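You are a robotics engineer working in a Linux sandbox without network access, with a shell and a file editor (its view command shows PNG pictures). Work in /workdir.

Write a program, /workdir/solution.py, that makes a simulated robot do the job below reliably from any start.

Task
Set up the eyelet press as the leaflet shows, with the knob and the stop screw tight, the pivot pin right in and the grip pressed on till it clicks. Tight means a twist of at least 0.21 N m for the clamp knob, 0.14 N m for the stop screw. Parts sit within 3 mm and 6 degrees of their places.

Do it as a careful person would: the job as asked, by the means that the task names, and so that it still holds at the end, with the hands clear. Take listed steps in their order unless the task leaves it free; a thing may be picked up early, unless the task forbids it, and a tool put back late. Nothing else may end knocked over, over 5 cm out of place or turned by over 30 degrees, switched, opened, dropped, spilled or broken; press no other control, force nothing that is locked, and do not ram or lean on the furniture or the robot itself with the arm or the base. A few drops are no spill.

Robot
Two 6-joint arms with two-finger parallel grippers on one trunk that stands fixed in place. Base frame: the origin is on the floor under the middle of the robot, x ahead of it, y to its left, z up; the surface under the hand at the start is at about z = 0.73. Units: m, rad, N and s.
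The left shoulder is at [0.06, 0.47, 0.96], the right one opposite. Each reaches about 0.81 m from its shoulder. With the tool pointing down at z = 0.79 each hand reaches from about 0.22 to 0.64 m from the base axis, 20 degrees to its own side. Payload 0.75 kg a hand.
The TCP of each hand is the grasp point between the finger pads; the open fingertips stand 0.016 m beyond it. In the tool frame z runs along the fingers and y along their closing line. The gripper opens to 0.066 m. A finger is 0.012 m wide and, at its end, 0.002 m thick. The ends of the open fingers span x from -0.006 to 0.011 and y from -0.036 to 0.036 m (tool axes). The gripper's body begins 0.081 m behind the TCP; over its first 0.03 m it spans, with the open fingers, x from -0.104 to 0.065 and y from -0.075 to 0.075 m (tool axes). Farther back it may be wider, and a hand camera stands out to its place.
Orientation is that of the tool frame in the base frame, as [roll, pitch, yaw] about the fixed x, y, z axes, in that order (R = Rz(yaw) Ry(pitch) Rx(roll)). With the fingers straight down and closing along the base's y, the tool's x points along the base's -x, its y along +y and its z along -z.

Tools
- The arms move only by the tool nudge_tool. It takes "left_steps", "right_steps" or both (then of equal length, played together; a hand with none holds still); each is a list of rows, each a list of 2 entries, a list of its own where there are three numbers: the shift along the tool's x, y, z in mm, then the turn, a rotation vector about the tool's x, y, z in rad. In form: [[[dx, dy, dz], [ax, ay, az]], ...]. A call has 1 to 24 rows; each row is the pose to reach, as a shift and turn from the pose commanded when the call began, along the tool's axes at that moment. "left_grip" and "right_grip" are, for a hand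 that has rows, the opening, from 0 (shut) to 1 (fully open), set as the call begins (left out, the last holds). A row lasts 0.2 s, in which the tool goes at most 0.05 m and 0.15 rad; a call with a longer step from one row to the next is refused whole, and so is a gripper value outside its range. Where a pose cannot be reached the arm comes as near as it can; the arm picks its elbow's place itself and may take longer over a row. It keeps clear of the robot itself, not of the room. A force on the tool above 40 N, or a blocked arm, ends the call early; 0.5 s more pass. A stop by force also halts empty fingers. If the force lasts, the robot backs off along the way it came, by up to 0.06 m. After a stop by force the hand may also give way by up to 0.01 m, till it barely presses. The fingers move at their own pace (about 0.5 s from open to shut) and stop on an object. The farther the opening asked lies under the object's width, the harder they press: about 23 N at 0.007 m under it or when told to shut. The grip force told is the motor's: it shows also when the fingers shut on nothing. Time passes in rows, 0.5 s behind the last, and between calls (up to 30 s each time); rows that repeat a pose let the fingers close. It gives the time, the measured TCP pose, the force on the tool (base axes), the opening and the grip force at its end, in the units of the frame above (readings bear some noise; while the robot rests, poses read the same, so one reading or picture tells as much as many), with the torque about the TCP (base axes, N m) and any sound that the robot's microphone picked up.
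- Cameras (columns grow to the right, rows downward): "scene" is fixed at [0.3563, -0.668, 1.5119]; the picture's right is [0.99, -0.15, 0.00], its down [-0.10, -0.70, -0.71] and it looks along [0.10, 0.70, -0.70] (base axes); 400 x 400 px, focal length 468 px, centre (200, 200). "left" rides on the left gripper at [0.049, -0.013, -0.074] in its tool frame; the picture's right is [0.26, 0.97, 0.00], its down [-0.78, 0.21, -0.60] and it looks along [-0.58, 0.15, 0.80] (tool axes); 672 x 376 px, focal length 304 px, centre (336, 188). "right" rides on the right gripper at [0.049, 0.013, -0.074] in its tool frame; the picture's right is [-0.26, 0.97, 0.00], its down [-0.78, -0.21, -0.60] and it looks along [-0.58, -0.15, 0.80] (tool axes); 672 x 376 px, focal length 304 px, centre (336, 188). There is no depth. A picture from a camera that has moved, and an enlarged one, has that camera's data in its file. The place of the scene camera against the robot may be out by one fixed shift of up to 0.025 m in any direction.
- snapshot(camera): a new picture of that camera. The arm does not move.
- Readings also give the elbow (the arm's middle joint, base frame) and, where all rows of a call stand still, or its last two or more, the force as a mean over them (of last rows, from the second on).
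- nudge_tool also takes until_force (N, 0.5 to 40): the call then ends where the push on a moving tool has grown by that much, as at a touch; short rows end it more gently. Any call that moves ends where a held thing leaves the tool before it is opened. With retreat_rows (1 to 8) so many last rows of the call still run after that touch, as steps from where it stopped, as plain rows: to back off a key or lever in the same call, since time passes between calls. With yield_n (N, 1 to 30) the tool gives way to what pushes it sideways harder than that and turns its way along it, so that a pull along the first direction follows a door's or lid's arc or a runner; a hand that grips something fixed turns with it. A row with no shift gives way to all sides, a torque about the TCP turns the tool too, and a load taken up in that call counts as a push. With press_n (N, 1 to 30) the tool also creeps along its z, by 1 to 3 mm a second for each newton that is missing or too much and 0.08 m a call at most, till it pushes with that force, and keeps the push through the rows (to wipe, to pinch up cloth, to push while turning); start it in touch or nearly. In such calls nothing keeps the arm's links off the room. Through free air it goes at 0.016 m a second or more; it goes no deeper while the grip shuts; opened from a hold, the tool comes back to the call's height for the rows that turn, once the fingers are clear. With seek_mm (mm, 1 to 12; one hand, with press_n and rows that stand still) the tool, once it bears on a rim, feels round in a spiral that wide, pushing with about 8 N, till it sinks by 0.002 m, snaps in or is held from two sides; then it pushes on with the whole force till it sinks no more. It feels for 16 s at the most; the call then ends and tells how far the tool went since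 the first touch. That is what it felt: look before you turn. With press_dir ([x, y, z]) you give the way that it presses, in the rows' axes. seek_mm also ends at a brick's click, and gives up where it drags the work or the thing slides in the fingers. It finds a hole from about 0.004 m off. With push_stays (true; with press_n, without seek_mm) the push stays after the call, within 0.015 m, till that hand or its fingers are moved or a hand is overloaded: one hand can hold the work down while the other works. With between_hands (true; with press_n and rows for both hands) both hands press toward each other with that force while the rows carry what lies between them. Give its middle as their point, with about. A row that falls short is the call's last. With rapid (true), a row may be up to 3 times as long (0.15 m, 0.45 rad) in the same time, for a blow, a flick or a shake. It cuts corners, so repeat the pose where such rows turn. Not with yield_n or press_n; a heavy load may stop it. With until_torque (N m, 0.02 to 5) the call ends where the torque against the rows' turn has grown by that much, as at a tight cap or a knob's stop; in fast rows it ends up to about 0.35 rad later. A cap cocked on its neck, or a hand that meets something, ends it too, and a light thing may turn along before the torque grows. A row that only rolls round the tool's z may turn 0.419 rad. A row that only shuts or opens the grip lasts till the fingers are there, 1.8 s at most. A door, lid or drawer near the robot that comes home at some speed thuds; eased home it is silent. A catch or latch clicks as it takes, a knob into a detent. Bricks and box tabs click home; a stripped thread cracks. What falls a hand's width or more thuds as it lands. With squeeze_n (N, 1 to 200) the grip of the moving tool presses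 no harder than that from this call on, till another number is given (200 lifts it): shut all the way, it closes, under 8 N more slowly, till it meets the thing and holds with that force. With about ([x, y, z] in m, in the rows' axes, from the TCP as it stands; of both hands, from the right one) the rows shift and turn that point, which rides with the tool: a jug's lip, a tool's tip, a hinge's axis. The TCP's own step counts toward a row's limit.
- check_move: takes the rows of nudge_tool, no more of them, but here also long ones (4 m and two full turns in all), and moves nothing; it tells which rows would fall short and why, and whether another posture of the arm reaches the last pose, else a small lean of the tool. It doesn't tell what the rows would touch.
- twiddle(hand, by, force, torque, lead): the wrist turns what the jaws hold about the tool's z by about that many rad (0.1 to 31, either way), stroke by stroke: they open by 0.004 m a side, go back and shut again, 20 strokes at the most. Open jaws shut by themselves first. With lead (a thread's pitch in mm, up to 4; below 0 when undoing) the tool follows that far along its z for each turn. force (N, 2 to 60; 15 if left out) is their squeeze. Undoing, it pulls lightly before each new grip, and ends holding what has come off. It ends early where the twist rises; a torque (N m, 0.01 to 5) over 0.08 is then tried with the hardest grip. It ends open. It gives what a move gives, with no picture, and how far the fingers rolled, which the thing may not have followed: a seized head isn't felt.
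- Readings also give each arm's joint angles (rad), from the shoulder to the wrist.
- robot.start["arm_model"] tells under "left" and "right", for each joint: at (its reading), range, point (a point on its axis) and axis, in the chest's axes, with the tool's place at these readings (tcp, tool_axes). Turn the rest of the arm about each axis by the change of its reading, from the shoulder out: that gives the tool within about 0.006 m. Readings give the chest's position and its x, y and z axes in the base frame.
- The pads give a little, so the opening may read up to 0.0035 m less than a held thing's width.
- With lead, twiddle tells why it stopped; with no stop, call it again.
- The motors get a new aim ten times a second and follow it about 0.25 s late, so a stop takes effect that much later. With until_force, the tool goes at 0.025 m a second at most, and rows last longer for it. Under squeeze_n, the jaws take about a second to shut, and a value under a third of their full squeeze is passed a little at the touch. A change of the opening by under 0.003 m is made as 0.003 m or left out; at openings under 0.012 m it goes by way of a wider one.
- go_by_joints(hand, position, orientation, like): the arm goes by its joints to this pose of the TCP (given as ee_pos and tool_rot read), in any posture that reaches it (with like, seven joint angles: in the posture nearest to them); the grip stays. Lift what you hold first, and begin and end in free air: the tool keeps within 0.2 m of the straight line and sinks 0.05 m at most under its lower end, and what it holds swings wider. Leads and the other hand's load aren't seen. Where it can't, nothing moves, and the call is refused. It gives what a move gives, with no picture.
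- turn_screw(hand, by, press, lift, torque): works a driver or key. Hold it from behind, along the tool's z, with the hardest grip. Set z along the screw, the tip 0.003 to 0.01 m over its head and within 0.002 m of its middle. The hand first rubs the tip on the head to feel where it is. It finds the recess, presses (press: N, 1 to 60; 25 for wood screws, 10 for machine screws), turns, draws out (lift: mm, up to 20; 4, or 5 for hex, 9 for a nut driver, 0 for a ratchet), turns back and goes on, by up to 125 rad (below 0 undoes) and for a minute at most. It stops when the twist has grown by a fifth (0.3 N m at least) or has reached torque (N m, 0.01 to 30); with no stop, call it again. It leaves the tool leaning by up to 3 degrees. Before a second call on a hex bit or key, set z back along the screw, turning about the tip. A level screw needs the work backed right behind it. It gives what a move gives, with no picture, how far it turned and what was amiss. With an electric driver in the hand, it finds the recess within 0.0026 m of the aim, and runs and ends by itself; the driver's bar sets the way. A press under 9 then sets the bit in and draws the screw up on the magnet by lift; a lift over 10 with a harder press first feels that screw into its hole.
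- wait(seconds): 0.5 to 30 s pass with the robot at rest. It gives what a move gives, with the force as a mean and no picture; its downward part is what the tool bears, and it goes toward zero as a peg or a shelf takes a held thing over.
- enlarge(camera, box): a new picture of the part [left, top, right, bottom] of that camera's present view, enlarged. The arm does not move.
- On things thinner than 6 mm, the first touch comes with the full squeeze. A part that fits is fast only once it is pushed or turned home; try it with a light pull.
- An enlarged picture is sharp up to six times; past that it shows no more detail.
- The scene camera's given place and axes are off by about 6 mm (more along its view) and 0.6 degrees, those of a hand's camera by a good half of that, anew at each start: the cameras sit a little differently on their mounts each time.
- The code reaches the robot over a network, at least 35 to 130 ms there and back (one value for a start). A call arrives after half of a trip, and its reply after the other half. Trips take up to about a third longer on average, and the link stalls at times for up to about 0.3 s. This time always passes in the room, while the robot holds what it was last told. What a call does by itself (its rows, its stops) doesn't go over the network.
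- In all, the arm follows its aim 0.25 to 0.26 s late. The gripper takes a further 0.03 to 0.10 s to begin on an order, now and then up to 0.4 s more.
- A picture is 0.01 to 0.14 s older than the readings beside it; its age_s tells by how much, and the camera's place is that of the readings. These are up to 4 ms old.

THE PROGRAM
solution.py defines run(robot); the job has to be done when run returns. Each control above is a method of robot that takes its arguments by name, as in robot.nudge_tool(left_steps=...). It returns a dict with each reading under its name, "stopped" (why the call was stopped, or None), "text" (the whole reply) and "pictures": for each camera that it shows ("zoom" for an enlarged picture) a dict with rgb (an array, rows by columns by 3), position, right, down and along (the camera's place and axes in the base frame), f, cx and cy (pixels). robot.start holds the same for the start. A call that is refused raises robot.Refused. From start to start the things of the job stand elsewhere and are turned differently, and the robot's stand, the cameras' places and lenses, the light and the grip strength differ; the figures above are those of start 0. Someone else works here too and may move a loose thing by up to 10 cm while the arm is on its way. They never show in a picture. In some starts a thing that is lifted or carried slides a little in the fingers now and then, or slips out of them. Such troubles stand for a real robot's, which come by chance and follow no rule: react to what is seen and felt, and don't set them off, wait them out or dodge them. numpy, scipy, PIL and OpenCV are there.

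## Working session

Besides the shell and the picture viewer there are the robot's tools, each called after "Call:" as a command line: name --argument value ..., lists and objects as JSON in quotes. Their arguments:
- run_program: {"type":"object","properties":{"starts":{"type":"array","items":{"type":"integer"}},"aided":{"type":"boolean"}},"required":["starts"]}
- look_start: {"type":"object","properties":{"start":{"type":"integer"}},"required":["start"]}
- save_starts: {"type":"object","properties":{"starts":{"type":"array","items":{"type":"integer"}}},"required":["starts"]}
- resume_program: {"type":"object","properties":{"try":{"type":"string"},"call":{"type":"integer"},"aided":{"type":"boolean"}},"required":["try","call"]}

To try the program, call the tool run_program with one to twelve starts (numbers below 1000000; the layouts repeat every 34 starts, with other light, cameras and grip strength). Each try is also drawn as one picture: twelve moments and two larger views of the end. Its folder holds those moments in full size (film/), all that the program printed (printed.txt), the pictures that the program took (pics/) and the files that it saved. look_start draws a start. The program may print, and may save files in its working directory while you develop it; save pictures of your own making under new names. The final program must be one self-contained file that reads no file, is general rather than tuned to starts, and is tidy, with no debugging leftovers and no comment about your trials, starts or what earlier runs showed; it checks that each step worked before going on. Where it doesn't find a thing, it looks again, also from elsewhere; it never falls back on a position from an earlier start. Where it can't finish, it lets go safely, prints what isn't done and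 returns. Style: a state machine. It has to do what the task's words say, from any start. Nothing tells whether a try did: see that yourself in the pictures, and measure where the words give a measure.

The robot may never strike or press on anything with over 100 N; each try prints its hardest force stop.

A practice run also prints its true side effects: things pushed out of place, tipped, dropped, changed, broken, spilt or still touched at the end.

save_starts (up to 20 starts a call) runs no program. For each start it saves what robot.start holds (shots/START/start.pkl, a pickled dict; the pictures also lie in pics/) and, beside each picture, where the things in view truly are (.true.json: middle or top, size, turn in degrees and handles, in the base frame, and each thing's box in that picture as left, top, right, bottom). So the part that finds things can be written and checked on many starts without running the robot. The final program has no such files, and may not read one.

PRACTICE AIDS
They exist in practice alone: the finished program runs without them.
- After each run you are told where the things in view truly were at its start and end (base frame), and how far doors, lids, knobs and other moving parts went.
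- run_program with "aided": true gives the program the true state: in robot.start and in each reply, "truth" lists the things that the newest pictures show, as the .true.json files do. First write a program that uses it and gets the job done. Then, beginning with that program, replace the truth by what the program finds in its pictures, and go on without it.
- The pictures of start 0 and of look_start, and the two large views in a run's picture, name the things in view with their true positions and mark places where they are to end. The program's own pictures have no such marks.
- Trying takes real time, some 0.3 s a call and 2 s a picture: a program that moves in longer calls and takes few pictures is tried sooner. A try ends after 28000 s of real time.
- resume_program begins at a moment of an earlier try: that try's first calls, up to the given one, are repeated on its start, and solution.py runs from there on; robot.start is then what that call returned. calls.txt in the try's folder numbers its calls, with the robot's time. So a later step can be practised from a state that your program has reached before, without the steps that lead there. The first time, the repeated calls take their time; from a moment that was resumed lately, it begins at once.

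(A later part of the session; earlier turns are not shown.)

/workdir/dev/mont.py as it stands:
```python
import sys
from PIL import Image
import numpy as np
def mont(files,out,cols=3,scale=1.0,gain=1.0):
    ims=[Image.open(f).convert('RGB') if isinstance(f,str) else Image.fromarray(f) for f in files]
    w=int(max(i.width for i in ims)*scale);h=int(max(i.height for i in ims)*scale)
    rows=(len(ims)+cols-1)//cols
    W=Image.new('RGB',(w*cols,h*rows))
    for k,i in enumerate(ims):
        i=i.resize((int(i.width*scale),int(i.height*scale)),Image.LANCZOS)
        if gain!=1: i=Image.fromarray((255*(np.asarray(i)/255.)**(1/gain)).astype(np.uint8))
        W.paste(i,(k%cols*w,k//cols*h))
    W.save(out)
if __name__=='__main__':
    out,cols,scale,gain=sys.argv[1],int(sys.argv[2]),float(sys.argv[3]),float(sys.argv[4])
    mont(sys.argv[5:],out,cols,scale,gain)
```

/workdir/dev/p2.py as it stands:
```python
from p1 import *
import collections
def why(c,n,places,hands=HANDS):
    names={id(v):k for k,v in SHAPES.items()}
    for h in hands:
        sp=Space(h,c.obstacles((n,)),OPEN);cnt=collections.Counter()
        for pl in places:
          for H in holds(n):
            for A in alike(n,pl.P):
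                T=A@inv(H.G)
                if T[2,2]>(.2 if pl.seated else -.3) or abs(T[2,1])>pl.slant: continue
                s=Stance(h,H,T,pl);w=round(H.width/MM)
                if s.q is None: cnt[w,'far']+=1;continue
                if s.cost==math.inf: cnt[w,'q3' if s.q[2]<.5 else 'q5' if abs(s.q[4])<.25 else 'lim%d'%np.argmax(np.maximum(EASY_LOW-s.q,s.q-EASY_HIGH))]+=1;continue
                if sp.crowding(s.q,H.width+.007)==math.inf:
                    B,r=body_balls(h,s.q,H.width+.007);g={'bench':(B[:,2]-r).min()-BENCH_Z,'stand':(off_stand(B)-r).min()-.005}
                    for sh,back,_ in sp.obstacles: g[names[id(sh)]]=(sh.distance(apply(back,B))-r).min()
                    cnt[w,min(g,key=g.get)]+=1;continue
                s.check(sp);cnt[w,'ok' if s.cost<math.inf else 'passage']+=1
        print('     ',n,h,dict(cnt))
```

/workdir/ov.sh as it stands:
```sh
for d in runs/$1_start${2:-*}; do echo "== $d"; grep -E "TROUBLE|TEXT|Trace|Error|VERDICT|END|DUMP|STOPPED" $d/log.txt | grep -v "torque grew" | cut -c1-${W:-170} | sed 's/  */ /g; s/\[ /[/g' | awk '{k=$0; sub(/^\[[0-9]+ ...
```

```bash
cd /workdir && cat src/k_work.py
```

```text
# ------------------------------------------------------------------ handling

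LIFT = EZ * 0.035
# The lever stays in its place only once the pin is in, so the two hands fit them together.
MATES = {"lever": "pin", "pin": "lever"}
# The least twist that counts as tight, the threads' pitch, and how far above its seat a thread catches.
TWISTS, PITCH, THREAD = {"knob": 0.21, "screw": 0.14}, 0.001, 0.0061
# The tilts in which a part may be put down on the bench.
LAID = {"shoe": (0,), "die": (0, 62), "knob": (90, 180), "screw": (90, 180), "spring": (0, 90), "ram": (86,), "lever": (90,),
        "pin": (85, 180), "grip": (90,)}


class Handler(Cell):
    """Takes parts up and puts them down."""

    def __init__(self, robot):
        super().__init__(robot)
        self.placed, self.trodden, self.last_seen, self.booked = set(), np.zeros((0, 2)), {}, {}
        self.brush, self.pickups = collections.Counter(), {}

    def holder(self, name):
        return next((hand for hand, (held, _) in self.held.items() if held == name), None)

    def frame(self, name):
        """The press's pose as it is implied by what a part goes into."""
        host, press = SEATS[name].host, self.calibration.press
        if host not in self.placed:
            return press
        return matched(host, self.things[host], press @ SEATS[host].T) @ inv(SEATS[host].T)

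    def ground(self):
        """The edges of the stretch of bench on which things have been seen to stand."""
        corners = [apply(T, np.vstack(SHAPES[n].pieces)[::3])[:, :2] for n, T in self.things.items() if n in RESTS]
        corners += [self.trodden, apply(self.calibration.press, [(-0.2, -0.12, 0), (-0.2, 0.25, 0), (0.05, 0, 0)])[:, :2]]
        hull = ConvexHull(np.vstack(corners))
        self.trodden = hull.points[hull.vertices]
        return hull.equations

    def stations(self, name, count, goal, drop):
        """Places where a part may be put down: at so many clear spots for each hand, and as many for both."""
        edges, shape = self.ground(), SHAPES[name]
        taken = self.obstacles([name])
        if name != "shoe" and "shoe" not in self.placed:
            taken.append((SHAPES["shoe"], shifted(SEATS["shoe"].before(self.calibration.press, 0.08), -EZ * 0.014)))

        def room(P):
            inside = -(P[:, :2] @ edges[:, :2].T + edges[:, 2]).max(1)
            return np.min([s.distance(apply(inv(T), P)) for s, T in taken] + [3 * inside + 0.06], axis=0)

        cells = np.array([(x, y, BENCH_Z + 0.005) for x in np.arange(0.28, 0.62, 0.01) for y in np.arange(-0.4, 0.45, 0.01)])
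        tight = np.maximum(0.07 + shape.radius - room(cells), 0) ** 2 * 40 + np.maximum(0.33 - cells[:, 0], 0)
        tight += 2 * np.maximum(-0.15 - apply(inv(self.calibration.press), cells)[:, 0], 0)
        reach = [np.abs(np.linalg.norm((cells - SHOULDER[hand])[:, :2], axis=1) - 0.42) for hand in HANDS]
        turns = [rot(EZ * yaw * DEG) @ rot(EY * tilt * DEG) for tilt in LAID[name] + (100,) * (name == "die" and count > 1)
                 for yaw in range(0, 360, 30 if tilt % 180 or name == "shoe" else 360)]
        places = []
        for far in (reach + [np.maximum(*reach)]) * count:
            spot = cells[(tight + far).argmin()]
            tight += 10 * (np.linalg.norm(cells - spot, axis=1) < 0.055)
            for R in turns:
                if room(apply(laid(name, R, spot), shape.P[::len(shape.P) // 60])).min() > 0.008:
                    places.append(Place(shifted(laid(name, R, spot), EZ * drop), [LIFT], goal=goal))
                    for roll in (-1, 1) * (name == "lever" and not goal):
                        places.append(Place(laid(name, R @ rot(EZ * roll * 90 * DEG), spot), [LIFT]))
                        tipped = shifted(laid(name, R @ rot(EZ * roll * 52 * DEG), spot), EZ * 0.005)
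                        places.append(Place(tipped, [LIFT], slant=0.8, settles=places[-1]))
        return places

    def spaces(self, name, *without):
        """The free space of each hand that is at liberty to handle a part."""
        rival = self.steadying and self.body(self.steadying)
        return {hand: Space(hand, self.obstacles((name,) + without), OPEN, None, rival, self.brush[name])
                for hand in HANDS if self.held.get(hand, [name])[0] == name}

    def way_back(self, name):
        """The shift that takes a part out of its seat, or None if it is not in there."""
        seat, frame = SEATS[name], self.frame(name)
        way, d = frame[:3, :3] @ seat.way, gap(matched(name, self.things[name], frame @ seat.T), frame @ seat.T)[0]
        return way * (d @ way - seat.entry) if -0.004 < d @ way < seat.rim and norm(np.cross(d, way)) < 0.004 else None

    def resting_place(self, name):
        """Where a part lies. It leaves its seat the way it came, and near the press it is lifted no higher than need be."""
        T = self.things[name]
        if self.way_back(name) is not None:
            return Place(T, [self.way_back(name)], slant=0.75, turn=-12 * DEG * (name in TWISTS and T[2, 2] > 0.995))
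        cramped = SHAPES["press"].distance(apply(inv(self.calibration.press), [middle(name, T)]))[0] < 0.03
        lift = EZ * 0.05 if name == "ram" else EZ * (0.022 if name == "knob" else 0.013) if cramped else LIFT
        return Place(T, [lift], slant=0.75, rolls=np.array([0, -8, 8, -15, 15] if name == "lever" else [0]) * DEG)

    def plan(self, name, aside=False, without=(), drop=0.0):
        """Stances that bring a part to its seat, or only out of the way; more places on the bench are tried as need be."""
        frame, seat = self.frame(name), SEATS[name]
        hand = self.holder(name)
        held = hand and (hand, Hold(squared(name, self.held[hand][1]), self.arms[hand].width + 0.001, planned=False))
        spaces = self.spaces(name, *without)
        out, chain = frame[:3, :3] @ seat.way * (seat.release - seat.entry), []
        for count in (0, 1, 4):
            places = [] if held else [self.resting_place(name)]
            places += self.stations(name, count, aside, drop)
            if not aside:
                places.append(Place(seat.offered(frame, seat.release), [out] + [out + EZ * 0.02] * (name == "shoe"), seat.hands,
                                    slant=2, seated=True, rival=self.booked.get(MATES.get(name)), turn=8 * DEG * (name == "screw")))
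            if any(place.goal for place in places):
                cost, chain = cheapest_chain(name, places, spaces, held)
                if cost < (18, 36)[count > 0] - 8 * bool(held):
                    break
        if chain and name in MATES and not aside:
            last = chain[-1]
            self.booked[name] = body_balls(last.hand, last.q, last.opening)
        return chain

    def plan_past_others(self, name):
        """A part and its stances: this one, or first a loose one that lies on it, in its way in or in the hands' way."""
        seat, frame = SEATS[name], self.frame(name)
        loose = [other for other in SEATS if other in self.things and other != name and other not in self.placed]
        swept = [(seat.before(frame, d), 0.004) for d in np.linspace(0, seat.entry, 4)]
        if name in self.things:
            swept += [(shifted(self.things[name], EZ * rise), 0.0015) for rise in (0.005, 0.015)]

        def clearance(other):
            P = apply(self.things[other], SHAPES[other].P[::9])
            return min(SHAPES[name].distance(apply(inv(T), P)).min() - margin for T, margin in swept)

        loose.sort(key=clearance)
        for other in itertools.takewhile(lambda other: clearance(other) < 0, loose):
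            if chain := self.plan(other, aside=True):
                return other, chain
        own = self.plan(name)
        if not own or max(stance.cost for stance in own) > 12:
            near = [other for other in loose if clearance(other) < 0.09]
            for other in near:
                easier = self.plan(name, without=[other] if own else near)
                if easier and (not own or max(stance.cost for stance in easier) < 8) and (chain := self.plan(other, aside=True)):
                    return other, chain
        return name, own

    def make_room(self, name):
        """Lets the fingers brush what is near a part; a part that lies close to the assumed backdrop shows that it is farther off."""
        self.brush[name] = min(self.brush[name] + 0.0015, 0.006)
        zone = self.things["backdrop"]
        if name in self.things and SHAPES["backdrop"].distance(apply(inv(zone), [middle(name, self.things[name])]))[0] < 0.05:
            self.things["backdrop"] = zone @ pose(None, (0.025, 0, -0.012))

    def aimed(self, name, stance):
        """The tool's pose for a stance, by the latest sight of the part, which has to agree with the plan."""
        T = matched(name, spun(self.things[name], stance.roll), stance.T @ stance.hold.G) @ inv(stance.hold.G)
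        if norm(gap(T, stance.T)[0]) > 0.006 or norm(gap(T, stance.T)[1]) > 10 * DEG:
            raise Trouble("the " + name + " lies otherwise than was thought")
        return T

    def forget(self, name):
        self.last_seen[name] = self.things.pop(name)
        self.certainty.pop(name, None)

    def refresh(self, hand, name):
        """Looks closely at a resting part. If it is gone it is forgotten, and so is a board that has gone with it."""
        if self.sharpen(hand, name):
            return
        for board in [board for board in BOARDS if board in self.things]:
            under = [(SHAPES[board], self.things[board])]
            load = [part for part in SEATS if part in self.things and floor_under(middle(part, self.things[part]), under) > BENCH_Z]
            if name in load and not self.sharpen(hand, board):
                for thing in set(load + [board]) - {name}:
                    self.forget(thing)
        self.forget(name)
        raise Trouble("the " + name + " is not where it was")

    def view_afresh(self, hand, name):
        if name == "lever" or not self.in_sight(hand, name):
            self.visit(hand, middle(name, self.things[name]), 0.17 + SHAPES[name].radius, without=[name])
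        self.refresh(hand, name)

    def approach(self, hand, T, out, opening):
        """Clears the other hand away and brings this one, so far open, to where a straight line leads in to the pose T."""
        self.park(OTHER[hand])
        self.withdraw(hand)
        self.arms[hand].opening = opening
        self.travel(hand, inverse(hand, shifted(T, out)))
        self.way_out[hand] = (T, out, opening)

    def rake(self, name):
        """Pushes a part along the bench with shut fingertips if only so it can be gripped; tells whether it did."""
        P, spaces, others, options = self.things[name], self.spaces(name), self.obstacles([name]), []
        if lowest(name, P) > BENCH_Z + 0.005 or best_grasp(name, P, [LIFT], spaces)[1]:
            return False
        for length, angle in itertools.product((0.04, 0.08), range(0, 360, 30)):
            shift = rot(EZ * angle * DEG) @ EX * length
            swept = np.vstack([apply(P, SHAPES[name].P[::20]) + shift * share for share in (0.25, 0.5, 0.75, 1)])
            end = apply(inv(self.calibration.press), middle(name, P) + shift)
            if on_workplace(end) and end[0] > -0.22 and min(s.distance(apply(inv(T), swept)).min() for s, T in others) > 0.002:
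                cost = best_grasp(name, shifted(P, shift), [LIFT], spaces)[0]
                if cost < math.inf and (stance := best_rake(name, P, shift, spaces)):
                    options.append((-cost / 2 - stance.cost - 40 * length, stance))
        for stance in best_of(options, 1):
            hand, arm, stroke, out = stance.hand, self.arms[stance.hand], stance.place.exits[0], -stance.T[:3, 2] * 0.035
            end = shifted(stance.T, stroke - unit(stroke) * RAKE_RUN_UP)
            note("rake", hand, stance.cost, stroke / MM, stance.T[:3, 2], stance.T[:3, 1])
            self.approach(hand, stance.T, out, 0)
            arm.settle(stance.T, FINGERTIP, (0.002, 0.002, 0.001))
            arm.line(shifted(stance.T, stroke), end, free=False, pace=0.002)
            self.way_out[hand] = (end, out, 0)
            self.things[name] = shifted(P, stroke - unit(stroke) * RAKE_RUN_UP / 2)
            self.certainty.pop(name, None)
            self.withdraw(hand)
            self.view_afresh(hand, name)
        return bool(options)

    def seize(self, name, stance):
        """Comes to a part in two stages, looking at each, and grips it; gives the tool's pose."""
        hand, arm, T = stance.hand, self.arms[stance.hand], stance.T
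        self.park(OTHER[hand])
        self.withdraw(hand)
        arm.opening = OPEN
        if name == "lever":
            self.view_afresh(hand, name)
            self.aimed(name, stance)
        self.travel(hand, inverse(hand, shifted(T, stance.back * 0.06)))
        self.way_out[hand] = (T, stance.back * 0.06, stance.opening)
        for distance in (0.024, 0):
            if self.in_sight(hand, name):
                self.refresh(hand, name)
            T = self.aimed(name, stance)
            arm.opening = stance.opening
            arm.line(shifted(T, stance.back * (distance + 0.002)))
        arm.settle(T, PINCH, (0.0015, 0.0015, 0.001))
        note("at part", (inv(T) @ arm.tool())[:3, 3] / MM)
        before = inv(arm.tool()) @ spun(self.things[name], stance.roll)
        arm.grip(0)
        note("gripped", name, arm.width / MM, arm.reply[hand + "_finger_force"])
        if abs(arm.width - stance.hold.width) > 0.005:
            raise Trouble("the fingers missed the " + name)
        if name == "lever" and abs(arm.width - stance.hold.width) > 0.0022:
            self.things[name] = spun(self.things[name], 90 * DEG)
            raise Trouble("the lever's width shows that it lies on another side")
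        self.held[hand] = (name, shifted(before, EY * (middle(name, stance.hold.G) - middle(name, before))[1]))
        self.pickups[name] = Stance(hand, stance.hold, T, Place(self.things.pop(name), stance.place.exits))
        self.pickups[name].opening, self.pickups[name].back = stance.opening, stance.back
        del self.way_out[hand]
        return T

    def take(self, name, stance):
        """Lifts a part, turning it first if it stands in a thread; if it has to be taken again, another hold will be preferred."""
        stance.hold.cost += 1.5
        T = turned(self.seize(name, stance), -EZ * stance.place.turn, stance.place.P[:3, 3])
        if stance.place.turn:
            self.arms[stance.hand].line(T, free=False)
        self.way_out[stance.hand] = (T, stance.place.exits[0], stance.opening)
        self.withdraw(stance.hand)
        self.check_held(stance.hand)

    def check_grip(self, hand):
        """Makes sure, by an arm's last readings, that neither hand has lost its part."""
        for holder, (name, _) in self.held.items():
            if self.arms[hand].reply[holder + "_grip_width"] < EMPTY:
                raise Trouble("the " + name + " has slipped out")

    def check_held(self, hand, view=None):
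        """Makes sure that a part is still in the fingers, and measures how it sits there."""
        self.check_grip(hand)
        if not self.inspect(hand, view):
            raise Trouble("the " + self.held[hand][0] + " is not made out in the fingers")

    def let_go(self, stance):
        """Opens the fingers and draws the hand away."""
        arm, (name, G) = self.arms[stance.hand], self.held.pop(stance.hand)
        self.things[name] = arm.tool() @ G
        self.certainty.pop(name, None)
        self.way_out[stance.hand] = (arm.tool(), stance.back * 0.06, stance.opening)
        self.park(OTHER[stance.hand])
        self.withdraw(stance.hand)

    def carried(self, hand, P, like):
        """The tool's pose, near like, that gives the held part the pose P."""
        name, G = self.held[hand]
        return matched(name, P, like @ G) @ inv(G)

    def put(self, stance):
        """Lays the held part on the bench."""
        hand, arm, P = stance.hand, self.arms[stance.hand], stance.T @ stance.hold.G
        name = self.held[hand][0]
        self.park(OTHER[hand])
        self.travel(hand, inverse(hand, shifted(stance.T, stance.place.exits[-1])))
        self.check_grip(hand)
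        self.inspect(hand)
        T = self.carried(hand, P, stance.T)
        self.way_out[hand] = (T, LIFT, stance.opening)
        arm.line(shifted(T, EZ * 0.004))
        arm.line(shifted(T, -EZ * 0.0005), pace=0.003, free=False)
        self.let_go(stance)
        self.things[name] = matched(name, stance.place.settles.P, self.things[name])
        self.view_afresh(hand, name)
```

```bash
cd /workdir && cat src/n_job.py
```

```text
# ------------------------------------------------------------------- the job

# The forces with which a part is pushed home while it is held, and afterwards with the fingertips.
PUSHES = {"shoe": (3,), "pin": (4, 7, 10), "grip": (8, 11, 14)}
POKES = {"shoe": (1.5, 3), "pin": (2, 5, 9), "grip": range(4, 35, 3)}
# The part that, once fitted, keeps another from being taken out.
LOCKS = {"shoe": "knob", "die": "ram", "spring": "ram", "ram": "lever"}
# The job is given up after so many troubles with one part, or so many stops by force.
PATIENCE, MOST_KNOCKS = 22, 15


class Job(Finisher):
    """The state machine: each state does one step and gives the state that follows."""

    def __init__(self, robot):
        super().__init__(robot)
        self.part, self.moving, self.hand = "shoe", None, "left"
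        self.secured, self.checked, self.unseen, self.unfelt, self.unwanted = set(), set(), set(), set(), set()
        self.calibrated, self.reviewed = False, False
        self.searches, self.repeats, self.troubles = (collections.Counter() for _ in range(3))

    def run(self):
        state = self.calibrating
        while state:
            note("STATE", state.__name__, self.part)
            try:
                state = state()
            except Exception as trouble:
                print("Trouble while fitting the", self.part + ":", str(trouble)[:80])
                note("TROUBLE", trouble, "" if isinstance(trouble, Trouble) else traceback.format_exc())
                self.troubles[self.part] += 1
                state = self.recovering
            if state and (self.troubles[self.part] > PATIENCE or sum(arm.knocks for arm in self.arms.values()) > MOST_KNOCKS):
                state = self.finishing

    def calibrating(self):
        views = []
        for arm in self.arms.values():
            arm.reset()
        for hand in HANDS:
            self.park(OTHER[hand])
            self.find_press(hand)
            self.things = dict.fromkeys(("clutter", "backdrop"), self.calibration.press)
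            views += self.calibrate(hand)
        self.things["leaflet"] = leaflet_pose(views, self.calibration.press)
        self.calibrated = True
        return self.choosing

    def missing(self):
        """The things that are to be looked for: all for a while, and the part that is due until it is found."""
        return [name for name in BOARDS[::-1] + tuple(SEATS) if name not in self.things and not self.holder(name)
                and (self.searches[name] < 2 or name in (self.part, MATES.get(self.part)))]

    def choosing(self):
        """Goes through the parts in the leaflet's order, and at the end checks them all once more."""
        due = [name for name in SEATS if name not in self.checked]
        if not due and not self.reviewed:
            self.checked, self.reviewed = set(), True
            return self.choosing
        if not due:
            return self.finishing
        self.part = "pin" if self.steadying else due[0]
        if "knob" in self.placed - self.secured and "die" not in self.things and not self.held and self.shortfall("shoe") > 0.0035:
            return self.restoring
        if self.part in self.placed:
            return self.checking
        if self.missing():
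            self.unwanted = set(SEATS)
        self.unwanted = {name for name in self.unwanted if self.holder(name)}
        if self.unwanted:
            return self.unloading
        if self.missing():
            return self.searching
        self.things.pop("clutter", None)
        return self.fetching

    def searching(self):
        """Looks for what is missing; a part that got lost may also have dropped back to where it was, or into its seat."""
        names = self.missing()
        name = names[0]
        names = [name] if name in BOARDS else names
        if name in self.last_seen:
            places = [self.last_seen[name]] + [stance.place.P for part, stance in self.pickups.items() if part == name]
            places += [self.things[board] @ T for part, (board, T) in STOWED.items() if part == name and board in self.things]
            hole = self.frame("die") @ SEATS["die"].T
            if not any(self.confirm(name, Fit(T), cocked(hole) * (name == "die" and norm(gap(hole, T)[0]) < 0.02)) for T in places[:2]):
                self.survey(names, middle(name, places[0]), 0.07 * (1 + self.searches[name]))
        else:
            centre = apply(self.calibration.press, (-0.05, -0.25 if name == "rest" else 0.24, 0))
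            self.survey(names, centre, 0.17 * (1 + self.searches[name]))
        for sought in names:
            self.searches[sought] = 0 if sought in self.things else self.searches[sought] + 1
        if name in self.things:
            if name in TWISTS and self.way_back(name) is not None and self.things[name][2, 2] > 0.995:
                self.placed.add(name)
            return self.choosing
        self.troubles[self.part] += 2 * (name in (self.part, MATES.get(self.part)))
        if name == self.part != "lever" and name in self.last_seen:
            self.things[name] = self.frame(name) @ SEATS[name].T
            self.placed.add(name)
        raise Trouble("the " + name + " was not found")

    def next_moves(self):
        """The part to handle now and its stances. The pin has to be in hand before the lever goes to its seat."""
        if self.part != "lever":
            return self.plan_past_others(self.part)
        if self.holder("pin"):
            chain = self.plan("pin")
            return self.plan_past_others("lever") if len(chain) == 1 else ("pin", chain)
        name, chain = self.plan_past_others("lever")
        return self.plan_past_others("pin") if name == "lever" and 0 < len(chain) < 3 else (name, chain)

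    def fetching(self):
        """Makes the next move toward holding the part that is due before its seat."""
        self.moving, chain = self.next_moves()
        note("PLAN", self.moving, " | ".join("%s c%.1f+%.1f t%.0f" % (s.hand[0], s.cost, s.hold.cost, math.acos(min(1, -s.T[2, 2])) / DEG) for s in chain))
        if not chain:
            return self.making_room
        self.hand, self.stances[self.moving] = chain[0].hand, chain[0]
        if chain[0].place.seated:
            return self.inserting
        if self.holder(self.moving):
            self.put(chain[0])
        else:
            self.troubles[self.part] += 0.25
            self.take(self.moving, chain[0])
            self.unwanted = set() if chain[-1].place.seated else {self.moving}
        return self.choosing

    def making_room(self):
        """Eases the way for a part that cannot be handled, by gentle means first; a mate then books its stance before the other."""
        name = self.moving
        if self.brush["die"] > 0.002 and "knob" in self.placed - self.secured and self.repeats["knob"] < 2:
            return self.clearing
        if self.brush[name] > 0.002 and not self.held and self.rake(name):
            self.troubles[self.part] += 2
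            return self.choosing
        self.unwanted, self.booked = set(SEATS), {}
        self.make_room(name)
        if name in MATES:
            self.plan(name)
        raise Trouble("there is no way to handle the " + name)

    def clearing(self):
        """Takes the knob out again, if it only stands in its thread, when it leaves no room to put the die back."""
        self.repeats["knob"] += 1
        self.unwanted = set(SEATS)
        loose = not self.held and self.measure("knob", self.hand, math.inf) and self.shortfall("knob") > THREAD - 0.0012
        if loose and (chain := self.plan("knob", aside=True)):
            self.moving = "knob"
            self.placed.remove("knob")
            self.take("knob", chain[0])
        return self.choosing

    def restoring(self):
        """Takes the knob out of a shoe that it has knocked back; the shoe is pushed home anew once the die is in it again."""
        self.placed.remove("knob")
        self.checked, self.secured = self.checked | {"shoe"}, self.secured | {"shoe"}
        self.things["knob"] = SEATS["knob"].before(self.frame("knob"), THREAD)
        self.forget("knob")
        if self.confirm("knob", Fit(self.last_seen["knob"])) and (chain := self.plan("knob", aside=True)):
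            self.moving, self.unwanted = "knob", {"knob"}
            self.take("knob", chain[0])
            return self.unloading
        return self.choosing

    def unloading(self):
        """Lays a held part on a clear spot of the bench, or else puts it back where it was; the ram would roll if it were dropped."""
        self.steadying, self.moving = None, max(self.unwanted)
        hand = self.holder(self.moving)
        self.withdraw(hand)
        for drop in (0,) if self.moving == "ram" else (0, 0.003, 0.008):
            if chain := self.plan(self.moving, aside=True, drop=drop):
                break
        self.check_grip(hand)
        self.put(chain[0] if chain else self.pickups[self.moving])
        return self.choosing

    def inserting(self):
        self.stances[self.part] = self.insert(self.stances[self.part])
        if self.part != "lever":
            return self.releasing
        self.steadying = self.hand
        return self.choosing

    def releasing(self):
        """Pushes the part home, if it is one that is pushed, and lets go of it."""
        arm, stance = self.arms[self.hand], self.stances[self.part]
        for force in PUSHES.get(self.part, ()):
            if arm.clicked() or self.part == "pin" and self.misfit(self.hand)[0] < 0.0008:
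                break
            if self.push(stance, 0, force):
                break
        self.placed.add(self.part)
        self.secured = self.secured | {self.part} if arm.clicked() and self.part == "grip" else self.secured - {self.part}
        self.let_go(stance)
        self.checked -= {"die"} if self.part == "knob" else set()
        return self.choosing

    def checking(self):
        """Looks whether the part sits as it should, and decides what it still needs."""
        name = self.part
        self.unseen.discard(name)
        locked = LOCKS.get(name) in self.placed
        if not self.measure(name, self.hand, 0.0022 if locked else math.inf):
            if locked or name in self.secured - {"shoe", "pin"} or self.reviewed and name == "lever":
                self.checked.add(name)
                self.unseen.add(name)
                return self.choosing
            undone = {name, "pin", "grip"} if name == "lever" else {name}
            self.placed, self.checked = self.placed - undone, self.checked - undone
            self.forget(name)
            raise Trouble("the " + name + " is not in its seat")
        if self.steadying and self.shortfall(name) < 0.014:
            return self.handing_over
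        if name not in self.secured:
            if name in TWISTS:
                return self.tightening
            if name == "grip" or name in POKES and self.shortfall(name) > 0.0007:
                return self.pressing
        if self.shortfall(name) > (0.0014 if name in (*TWISTS, "pin") else 0.0022):
            self.secured.discard(name)
            self.placed -= {name} - set(TWISTS) - set(POKES)
            raise Trouble("the " + name + " is not right in")
        if name == "grip" and norm(self.sway()) > 0.0013 + 0.0003 * self.repeats["lever"] ** 2:
            return self.straightening
        self.checked.add(name)
        if name == "die" and "knob" not in self.placed and self.shortfall("shoe") > 0.0007:
            self.checked.remove("shoe")
            self.secured.discard("shoe")
        return self.choosing

    def handing_over(self):
        """Leaves the lever to the pin, unless the pin has gone under it and lifted it."""
        self.inspect(self.steadying)
        if norm(self.misfit(self.steadying)[1]) > 0.007:
            self.placed.remove("pin")
            raise Trouble("the pin has missed the lever's eye")
        self.part, self.hand, self.steadying = "lever", self.steadying, None
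        return self.releasing

    def tightening(self):
        """Tightens a thread, and once more if the joints' friction hid the twist the first time."""
        if self.tighten(self.part):
            self.unfelt.discard(self.part)
        elif self.part not in self.unfelt:
            self.unfelt.add(self.part)
            return self.checking
        self.secured |= {self.part, SEATS[self.part].host}
        self.checked -= {"die"} if self.part == "knob" else set()
        return self.checking

    def pressing(self):
        """Presses the part home with the fingertips, harder each time that it has to be done again."""
        self.repeats[self.part] += 1
        if not self.poke(self.part, np.minimum(np.multiply(POKES[self.part], self.repeats[self.part]), 34)) and self.part == "grip":
            raise Trouble("the grip has not clicked")
        self.secured.add(self.part)
        return self.checking

    def straightening(self):
        self.repeats["lever"] += 1
        self.straighten()
        return self.checking

    def recovering(self):
        """Finds out what the hands still hold and gets them clear; the part that gave trouble will be taken up afresh."""
        for hand, (name, _) in list(self.held.items()):
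            self.arms[hand].grip(0)
            if self.arms[hand].width < EMPTY:
                self.things[name] = self.arms[hand].tool() @ self.held.pop(hand)[1]
                if name == self.at_seat != "lever":
                    self.placed.add(name)
                else:
                    self.forget(name)
        if self.steadying and not (self.holder("lever") and "pin" in self.placed):
            self.steadying, self.unwanted = None, set(MATES)
        self.unwanted.add(self.moving)
        self.checked -= {SEATS[self.part].host} - self.secured
        for hand in set(HANDS) - {self.steadying}:
            self.withdraw(hand)
        return self.choosing if self.calibrated else self.calibrating

    def finishing(self):
        """Lays down what the hands still hold, takes them clear of the press and reports."""
        self.steadying = None
        for hand in HANDS * 2:
            try:
                if hand in self.held:
                    self.unwanted = {self.held[hand][0]}
                    self.unloading()
                self.park(hand)
            except Exception as trouble:
                print("The", hand, "hand was held up on its way clear:", trouble)
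                self.held.pop(hand, None)
                self.arms[hand].opening = OPEN
        due = [name for name in SEATS if name not in self.checked - self.unseen - self.unfelt]
        print("Not fitted, or not confirmed: " + ", ".join(due) if due else "The press is set up.")
```

```bash
cd /workdir && cat src/e_plan.py
```

```text
# ---------------------------------------------------------------- planning

BENCH_Z = 0.73
STAND_X, STAND_Z = 0.18, 0.835
STAND = (boxes_shape((-200, STAND_X / MM, -600, 600, 0, STAND_Z / MM)), UPRIGHT)
EASY_LOW = np.array([-2.9, -1.6, 0.45, -2.93, 0.2, -2.9])
EASY_HIGH = np.array([2.9, 1.19, 2.95, 2.93, 2.08, 2.9])
LEVERS = np.array([0.5, 0.55, 0.45, 0.28, 0.3, 0.28])
CAMERA = {"left": pose(rot(np.array([-31.15, -23.99, 72.43]) * DEG), (0.0478, -0.0132, -0.0745)),
          "right": pose(rot(np.array([-25.67, -33.39, 100.78]) * DEG), (0.0483, 0.0124, -0.0753))}


@lru_cache(maxsize=64)
def hand_balls(hand, width_mm):
    """Rows (x, y, z, radius) in the tool's axes that cover the gripper."""
    balls = []
    for z in (16.5, 13, 9, 4, -2, -9, -17, -27, -38, -50, -62, -75):
        back, front = np.interp(z, (-75, -51, 16.5), (-24, -27, -3.3)), np.interp(z, (-75, -50, -38, 16.5), (22, 27, 18, 7))
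        inner, outer = 0.09 * (16.5 - z), np.interp(z, (-60, -41, -26, 16.5), (27.5, 25.5, 20, 1.6))
        for x in np.linspace(back, front, 3 if z > -5 else 5):
            balls += [(x, side * (width_mm / 2 + y), z, np.clip((2 - z) / 11, 0, 3.5)) for y in (inner, outer) for side in (1, -1)]
    balls += [(x * (19 if abs(y) < 50 else 9), y, -94, 15) for x in (-1, 1) for y in range(-63, 64, 18)]
    balls += [(-10, 0, z, 33) for z in (-122, -145, -170)] + [(0, 0, -198, 36), (-48, 0, -127, 17)]
    balls += [(x, y, z, 13) for x, z in ((-98, -108), (-103, -119), (-86, -115), (-73, -126)) for y in (-12, 0, 12)]
    balls += [(53, 14 * SIDE[hand], -83, 14), (36, 12 * SIDE[hand], -90, 9), (-31, 0, -96, 12)]
    return np.array(balls) * MM


def body_balls(hand, q, width, held=None):
    """Centres and radii of the balls that cover an arm, and what it holds, at the joint angles q."""
    points, _, T = joint_frames(hand, q)
    balls = hand_balls(hand, round(width / MM))
    if held is not None:
        balls = np.vstack([balls, np.c_[held, np.zeros(len(held))]])
    limbs = np.vstack([np.linspace(points[2], points[4], 9)[1:], np.linspace(points[1], points[2], 6)[2:]])
    return np.vstack([apply(T, balls[:, :3]), limbs]), np.r_[balls[:, 3], np.full(len(limbs), 0.04)]


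def off_stand(P):
    """Distance of an arm's balls from the stand, whose plate juts over the bench, and, but for the upper arm's, from the arms' feet."""
    feet = np.maximum(np.hypot(P[:, 0] - 0.06, np.abs(P[:, 1]) - 0.47) - 0.075, P[:, 2] - 0.97)
    feet[-4:] = 1
    beneath = np.minimum(P[:, 0] - STAND_X + 0.035, STAND_Z - 0.065 - P[:, 2])
    return np.minimum(np.max([P[:, 0] - STAND_X, P[:, 2] - STAND_Z, beneath], axis=0), feet)


def strain(q, slack=0.0):
    """A cost that grows as a posture nears the ends of the arm's range."""
    if not comfortable(q, slack):
        return math.inf
    excess = np.maximum([q[1] - 1, 0.95 - q[2], q[2] - 2.6, 0.6 - q[4], q[4] - 1.8, abs(q[3]) - 2.2, abs(q[5]) - 2.5], 0)
    return 8 * excess @ excess + 220 * max(0.65 + 3 * slack - q[2], 0) ** 2 + 0.3 * q[3] ** 2 + 0.05 * q[5] ** 2


def comfortable(q, slack=0.0):
    """Whether a posture keeps off the joint limits, the stretched elbow and the straight wrist."""
    return q is not None and (q > EASY_LOW + slack).all() and (q < EASY_HIGH - slack).all()


class Space:
    """The free space of one arm: obstacles are (shape, pose) pairs, which it may brush so deep, and rival is the other arm's balls."""

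    def __init__(self, hand, obstacles, width, held=None, rival=None, brush=0.0):
        self.hand, self.width, self.held, self.rival, self.brush, self.unbrushed = hand, width, held, rival, brush, None
        self.obstacles = [(shape, inv(T), apply(T, shape.middle)) for shape, T in obstacles]

    def room(self, q, width=None):
        """The smallest gap between the arm and anything else."""
        P, r = body_balls(self.hand, q, self.width if width is None else width, self.held)
        least = min((P[:, 2] - r).min() - BENCH_Z, (off_stand(P) - r).min(), 0.06)
        for shape, back, middle in self.obstacles:
            near = np.linalg.norm(P - middle, axis=1) - r < shape.radius + max(least, 0)
            if near.any():
                least = min(least, (shape.distance(apply(back, P[near])) - r[near]).min())
        if self.rival is not None:
            least = min(least, (cdist(P, self.rival[0]) - r[:, None] - self.rival[1]).min() - 0.008)
        return least

    def crowding(self, q, width, least=0.001):
        """A cost that grows as the arm nears other things; infinite where it would touch one."""
        P, r = body_balls(self.hand, q, width)
        gaps = [P[:, 2] - r - BENCH_Z, off_stand(P) - r - 0.005]
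        if min(g.min() for g in gaps) < least:
            return math.inf
        for shape, back, middle in self.obstacles:
            near = np.linalg.norm(P - middle, axis=1) - r < shape.radius + 0.012
            if near.any():
                gaps.append(np.ones(len(P)))
                gaps[-1][near] = shape.distance(apply(back, P[near])) - r[near] + self.brush * (shape is not self.unbrushed)
        if self.rival is not None:
            gaps.append((cdist(P, self.rival[0]) - self.rival[1]).min(1) - r - 0.008)
        gaps = np.array(gaps)
        gaps = np.r_[gaps[:, r < 0.005].min(1), gaps[:, r >= 0.005].min(1) / 2]
        return np.exp(-gaps / 0.0025).sum() * 4 if gaps.min() > least else math.inf

    def passable(self, a, b, margin):
        n = int(np.abs((b - a) * [0.6, 0.6, 0.5, 0.2, 0.25, 0.12]).sum() / 0.015) + 2
        order = sorted(range(1, n), key=lambda i: -(i & -i))
        return all(self.room(a + (b - a) * i / n) > margin for i in order)

    def raised(self, q, height):
        """A posture above q, drawn toward the shoulder as far as the arm's length demands."""
        T = forward(self.hand, q)
        inward = unit((SHOULDER[self.hand] - T[:3, 3]) * [1, 1, 0])
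        for draw in (0, 0.04, 0.08, 0.15):
            above = inverse(self.hand, shifted(T, EZ * height + inward * draw))
            if comfortable(above) and np.abs(above - q).max() < 1.5:
                return above
        return q - [0, 2 * height, 0, 0, 0, 0]

    def escape(self, q, margin):
        """Postures that lead from q by short steps to where there is more room."""
        path = [q]
        while len(path) < 8 and (room := self.room(path[-1])) < 1.3 * margin:
            T, options = forward(self.hand, path[-1]), []
            for d in itertools.product((-1, 0, 1), (-1, 0, 1), (1, 0)):
                step, beyond = (inverse(self.hand, shifted(T, unit(d) * length)) for length in (0.01, 0.03))
                if comfortable(step) and comfortable(beyond) and np.abs(step - path[-1]).max() < 0.3:
                    gain = self.room(step) - room
                    options.append((min(gain, 10 * gain) + (self.room(beyond) - room) / 2, step))
            gain, step = max(options, key=lambda option: option[0], default=(0, q))
            if gain < 0.001:
                break
            path.append(step)
        return path

    def skim(self, a, b, margin):
        """A posture, if there is one, up to which a part can be carried low, where a fall does little harm."""
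        A, B = forward(self.hand, a), forward(self.hand, b)
        for share in (0.9, 0.75, 0.6, 0.45, 0.3) * bool(self.held is not None and B[2, 3] > A[2, 3] + 0.04):
            q = inverse(self.hand, shifted(A, gap(A, B)[0] * (share, share, 0)))
            if comfortable(q) and self.room(q) > margin and self.passable(a, q, 0.8 * margin):
                if self.passable(q, self.raised(q, 0.16), margin):
                    return [q]
        return []

    def route(self, a, b, margin):
        """Postures that lead from a to b through free space, the closer together the less room there is; or None."""
        out, back = self.escape(a, margin), self.escape(b, margin)
        out += self.skim(out[-1], back[-1], margin)
        between = self.connect(out[-1], back[-1], margin)
        if between is None:
            return None
        path = [a]
        for q in out[1:] + between + back[-2::-1]:
            while (left := norm((q - path[-1]) * LEVERS)) > 1e-6:
                path.append(path[-1] + (q - path[-1]) * min(1, np.clip(1.2 * self.room(path[-1]), 0.007, 0.034) / left))
        return path[1:-1] + [b]

    def connect(self, a, b, margin):
        """Corners of a way from a to b that keeps the margin, as far as its ends allow; or None."""
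        least = min(self.room(a), self.room(b))
        margin = min(margin, 0.8 * least - 0.0005, least - 0.0005)
        if self.passable(a, b, margin):
            return [b]
        for height in (0.04, 0.09, 0.16, 0.24):
            path = [a, self.raised(a, height), self.raised(b, height), b]
            if all(self.passable(p, q, margin) for p, q in zip(path, path[1:])):
                return path[1:]
        return self.explore(a, b, margin) or self.explore(a, b, min(margin, margin / 2))

    def explore(self, a, b, margin):
        """Grows a random tree from each end until the two meet."""
        rng = np.random.default_rng(1)
        low = np.maximum(np.minimum(a, b) - [0.6, 0.9, 0.6, 0.8, 0.5, 0.8], EASY_LOW)
        high = np.minimum(np.maximum(a, b) + [0.3, 0.1, 0.6, 0.8, 0.5, 0.8], EASY_HIGH)
        trees = [[[a]], [[b]]]
        for k in range(1500):
            own, other = trees[k % 2], trees[1 - k % 2]
            aim = rng.uniform(low, high)
            branch = min(own, key=lambda p: norm(p[-1] - aim))
            tip = branch[-1] + (aim - branch[-1]) * min(1, rng.uniform(0.1, 0.6) / norm(aim - branch[-1]))
            if self.room(tip) > margin and self.passable(branch[-1], tip, margin):
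                own.append(branch + [tip])
                mate = min(other, key=lambda p: norm(p[-1] - tip))
                if self.passable(tip, mate[-1], margin):
                    path = own[-1] + mate[::-1]
                    return (path[::-1] if k % 2 else path)[1:]
        return None
```

```bash
cd /workdir && cat dev/p1.py dev/p9.py dev/p6.py; W=130 bash ov.sh 065 21
```

```text
from util import *
class R: pass
def offline(path,cls=None):
    d=pickle.load(open(path,'rb'));r=R();r.start=d['start'];c=(cls or Fitter)(r)
    vars(c).update({k:v for k,v in d['cell'].items() if k!='ground'});vars(c.calibration).update(d['cal'])
    for h in HANDS: vars(c.arms[h]).update(d['arms'][h])
    c.things.pop('clutter',None)
    return c
def desc(s):
    return '%s c%.1f+%.1f t%.0f w%.0f'%(s.hand[0],s.cost,s.hold.cost,math.acos(min(1,-s.T[2,2]))/DEG,s.hold.width/MM)
if __name__=='__main__':
  for path in sys.argv[1:]:
    c=offline(path+'/state_sur.pkl');print(path[-12:],c.calibration.press[:2,3],round(heading(c.calibration.press[:3,0])/DEG))
    for n in 'shoe die knob screw spring ram pin lever grip'.split():
        t=time.time();ch=c.plan(n)
        if len(ch)!=2 or max(s.cost+s.hold.cost for s in ch)>float(os.environ.get('C',0)): print('  ',n,'%.0fs'%(time.time()-t),' | '.join(desc(s) for s in ch))
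        c.things[n]=c.calibration.press@SEATS[n].T;c.placed.add(n)
from p2 import *
c=offline(sys.argv[1]+'/state_end.pkl');n=sys.argv[2];c.brush[n]=.003
def ap(*a): raise SystemExit('approach after %.0f s'%(time.time()-t))
c.approach=ap;t=time.time();print(c.rake(n),time.time()-t)
from p2 import *
c=offline(sys.argv[1]+'/state_end.pkl');n=sys.argv[2]
B=inv(c.calibration.press)
print(c.calibration.press[:3,3],heading(c.calibration.press[:3,0])/DEG, middle(n,c.things[n])/MM,c.things[n][:3,0],c.things[n][:3,2])
why(c,n,[c.resting_place(n)])
pl=c.resting_place(n)
for h in HANDS:
    sp=Space(h,c.obstacles((n,)),OPEN);out=[]
    for H in holds(n):
        for A in alike(n,pl.P):
            T=A@inv(H.G);q=inverse(h,T)
            if q is None or T[2,2]>-.1 or abs(T[2,1])>.75: continue
            P,r=body_balls(h,q,H.width+.007);g=off_stand(P)-r
            out.append((round(sp.room(q,H.width+.007)/MM,1),round(math.acos(-T[2,2])/DEG),round(H.width/MM),round(T[2,1],2),np.round(q,2),np.round(P[g.argmin()]/MM)))
    out.sort(key=lambda o:-o[0])
    for o in out[:4]: print(h,*o)
== runs/065_start21
[85] DUMP sur real 119 robot 84
[394] TROUBLE there is no way to handle the screw 
   (x21)
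[417] VERDICT shoe [2 4 -1] die [3 4 0] knob [2 4 -1] screw [125 139 -120] spring [-150 86 -120] ram [93 223 -34] lever [
[417] END t 1253.9 {'shoe': 0.5, 'die': 0.5, 'knob': 0.25, 'screw': 23}
[417] DUMP end real 1020 robot 713
```

View /workdir/runs/065_start22/film.png

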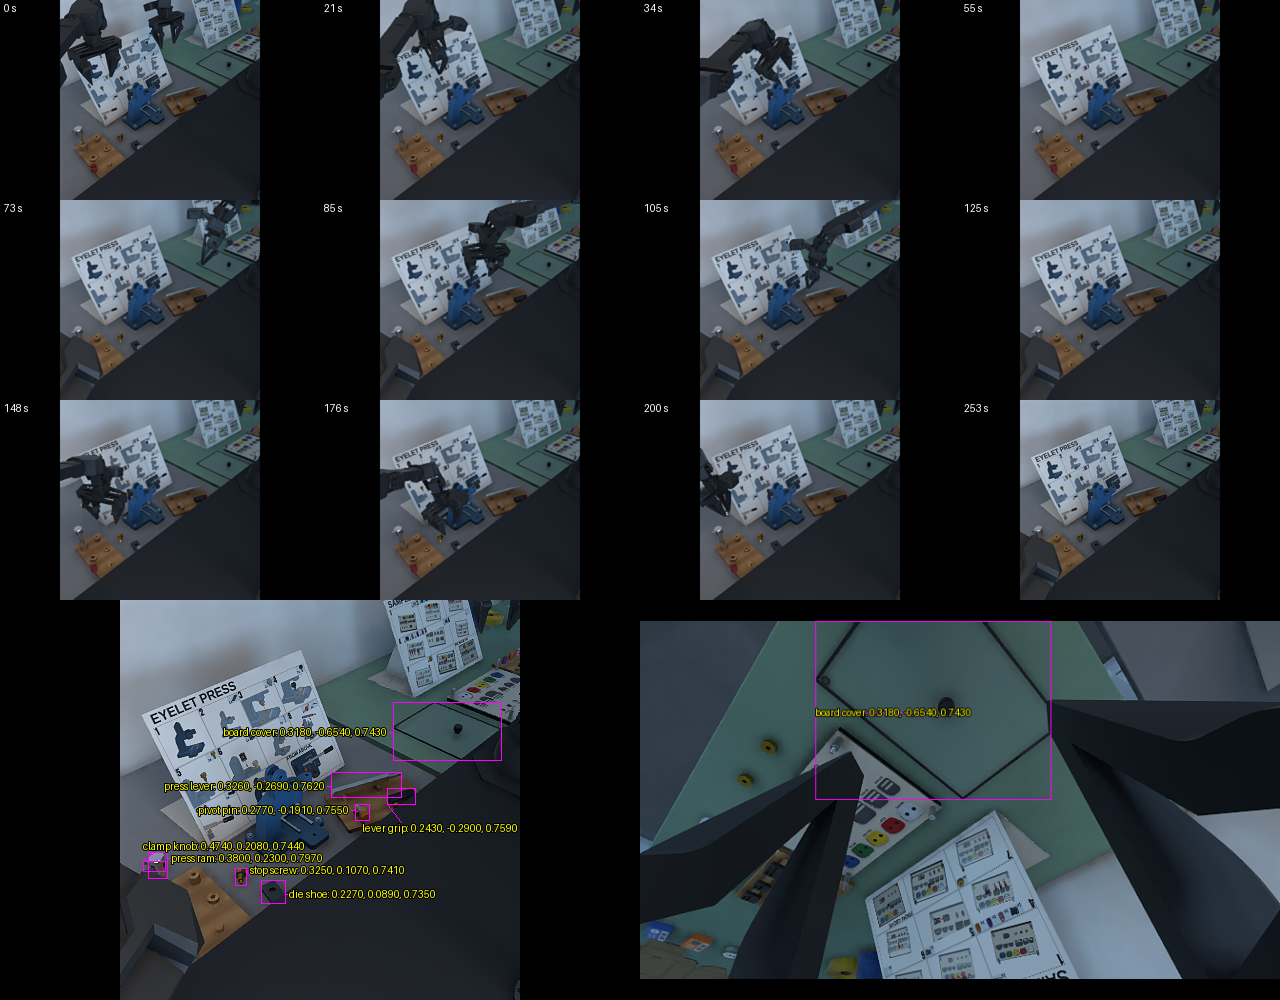

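```bash
cd /workdir/dev && cat p2.py util.py | head -80; python p6.py ../runs/065_start22 shoe; python p6.py ../runs/065_start31 shoe;  python p6.py ../runs/065_start21 screw
```

```text
from p1 import *
import collections
def why(c,n,places,hands=HANDS):
    names={id(v):k for k,v in SHAPES.items()}
    for h in hands:
        sp=Space(h,c.obstacles((n,)),OPEN);cnt=collections.Counter()
        for pl in places:
          for H in holds(n):
            for A in alike(n,pl.P):
                T=A@inv(H.G)
                if T[2,2]>(.2 if pl.seated else -.3) or abs(T[2,1])>pl.slant: continue
                s=Stance(h,H,T,pl);w=round(H.width/MM)
                if s.q is None: cnt[w,'far']+=1;continue
                if s.cost==math.inf: cnt[w,'q3' if s.q[2]<.5 else 'q5' if abs(s.q[4])<.25 else 'lim%d'%np.argmax(np.maximum(EASY_LOW-s.q,s.q-EASY_HIGH))]+=1;continue
                if sp.crowding(s.q,H.width+.007)==math.inf:
                    B,r=body_balls(h,s.q,H.width+.007);g={'bench':(B[:,2]-r).min()-BENCH_Z,'stand':(off_stand(B)-r).min()-.005}
                    for sh,back,_ in sp.obstacles: g[names[id(sh)]]=(sh.distance(apply(back,B))-r).min()
                    cnt[w,min(g,key=g.get)]+=1;continue
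                s.check(sp);cnt[w,'ok' if s.cost<math.inf else 'passage']+=1
        print('     ',n,h,dict(cnt))
import os;os.environ["OMP_NUM_THREADS"]=os.environ["OPENBLAS_NUM_THREADS"]="1"
import pickle,sys,glob,os,time,numpy as np,cv2
sys.path.insert(0,'/workdir/dev')
from mont import mont
for _f in sorted(glob.glob('/workdir/src/*.py')): exec(compile(open(_f).read(),_f,'exec'))
np.set_printoptions(precision=2,suppress=True,linewidth=170)
def reading(r,h):
    return pose(Rotation.from_euler('xyz',r[h+'_tool_rot']).as_matrix(), r[h+'_ee_pos'])
def campose(p): return pose(Rotation.from_matrix(np.c_[p['right'],p['down'],p['along']]).as_matrix(),p['position'])
def ortho(p,T,o,a,b,ra,rb,s=4,gam=1.5,grid=10):
    A,B=np.meshgrid(np.arange(ra[0],ra[1],np.sign(ra[1]-ra[0])/s),np.arange(rb[0],rb[1],np.sign(rb[1]-rb[0])/s))
    c=apply(T,(np.array(o)+A[...,None]*a+B[...,None]*b)*MM)
    im=cv2.remap(p['rgb'],(p['cx']-.5+p['f']*c[...,0]/c[...,2]).astype('f'),(p['cy']-.5+p['f']*c[...,1]/c[...,2]).astype('f'),cv2.INTER_CUBIC)
    im=(255*(im/255.)**(1/gam)).astype(np.uint8)
    for u in range(-300,300,grid):
        for v in range(-300,300,grid):
            q=(int((u-ra[0])*s*np.sign(ra[1]-ra[0])),int((v-rb[0])*s*np.sign(rb[1]-rb[0])))
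            cv2.circle(im,q,1,(255,255,0),-1)
            if v==0: cv2.putText(im,str(u),(q[0]-8,10),0,.3,(255,0,0))
            if u==0: cv2.putText(im,str(v),(0,q[1]+3),0,.3,(255,0,0))
    return im
def draw(view,items,scale=1,gam=1.4,others=(),most=3000):
    im=(255*(view.rgb/255.)**(1/gam)).astype(np.uint8)
    im=cv2.resize(im,None,fx=scale,fy=scale,interpolation=cv2.INTER_CUBIC)
    cols=[(255,255,0),(0,255,0),(255,0,255),(0,255,255),(255,0,0),(255,255,255)]
    for k,(shape,T) in enumerate(items):
        i=view.samples(shape,T,others,most)
        uv=(view.project(apply(T,shape.P[i]))[0]+.5)*scale-.5
        for u,v in np.rint(uv).astype(int): im[v,u]=cols[k%6]
    return im
def vortho(view,T,*a,**k):
    return ortho(dict(rgb=view.rgb,f=view.f,cx=view.centre[0]+.5,cy=view.centre[1]+.5),inv(view.T)@T,*a,**k)
def note(*a):
    if os.environ.get('N'): print(*[round(float(v),2) if isinstance(v,(float,np.floating)) else v for v in a])
def show(*a,**k): pass
[ 0.37 -0.07  0.73] -0.06729005907389975 [226.36  89.02 734.77] [ 0.98 -0.19 -0.  ] [0. 0. 1.]
      shoe left {(30, 'lim1'): 10, (30, 'stand'): 71, (30, 'bench'): 4, (30, 'press'): 9, (30, 'ok'): 25, (30, 'screw'): 1}
      shoe right {(30, 'far'): 47, (30, 'q3'): 10, (30, 'lim1'): 22, (30, 'stand'): 37, (30, 'ok'): 4}
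[0.37 0.02 0.73] 4.852158506889471 [277.93 -70.17 734.77] [-0.02 -1.   -0.  ] [ 0. -0.  1.]
      shoe left {(30, 'far'): 52, (30, 'bench'): 18, (30, 'press'): 17, (30, 'ok'): 28, (30, 'q3'): 2, (30, 'lim1'): 2, (30, 'passage'): 1}
      shoe right {(30, 'bench'): 12, (30, 'far'): 24, (30, 'ok'): 64, (30, 'q3'): 2, (30, 'press'): 6, (30, 'lim1'): 4, (30, 'lim5'): 8}
left 3.4 40 30 -0.0 [ 1.09  0.83  1.53  1.16  0.34 -1.53] [216. -22. 828.]
left 3.3 30 30 -0.0 [ 1.1   0.82  1.47  0.57  0.45 -0.96] [216. -23. 837.]
left 3.3 30 30 -0.0 [ 1.12  0.86  1.39  0.52  0.48 -0.89] [215. -38. 837.]
left 3.2 20 30 -0.0 [ 1.12  0.83  1.38  0.26  0.64 -0.66] [216. -26. 842.]
right 3.5 50 30 0.0 [ 0.87  0.66  2.13  2.18  0.63 -2.77] [ 214. -138.  803.]
right 3.5 50 30 0.0 [ 0.89  0.67  2.1   2.18  0.61 -2.75] [ 214. -128.  803.]
right 3.5 50 30 0.0 [ 0.84  0.65  2.17  2.18  0.66 -2.8 ] [ 213. -153.  803.]
right 3.5 50 30 0.0 [ 0.81  0.64  2.22  2.18  0.68 -2.83] [ 213. -168.  803.]
[ 0.53 -0.03  0.73] 5.310868241057509 [642.14  79.21 738.16] [-0.33 -0.08 -0.94] [-0.92 -0.2   0.34]
      screw left {(21, 'far'): 576, (21, 'lim1'): 126, (21, 'q3'): 23, (21, 'ram'): 13, (21, 'bench'): 5, (21, 'press'): 45, (21, 'rack'): 4, (10, 'far'): 161, (10, 'q3'): 1}
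      screw right {(21, 'far'): 792, (10, 'far'): 162}
left 0.9 29 21 -0.47 [0.55 1.26 0.54 0.21 0.88 0.89] [163. 406. 974.]
left 0.3 33 21 -0.47 [ 0.61  1.15  0.78 -0.03  0.64  1.11] [158. 402. 987.]
left -0.2 29 21 -0.47 [0.55 1.28 0.5  0.21 0.9  0.9 ] [164. 406. 972.]
left -0.3 29 21 0.47 [ 0.56  1.24  0.58  0.21  0.85 -2.25] [163. 406. 977.]Traceback (most recent call last):
  File "/workdir/dev/p6.py", line 14, in <module>
    out.append((round(sp.room(q,H.width+.007)/MM,1),round(math.acos(-T[2,2])/DEG),round(H.width/MM),round(T[2,1],2),np.round(q,2),np.round(P[g.argmin()]/MM)))
                                                          ~~~~~~~~~^^^^^^^^^
ValueError: math domain error
```

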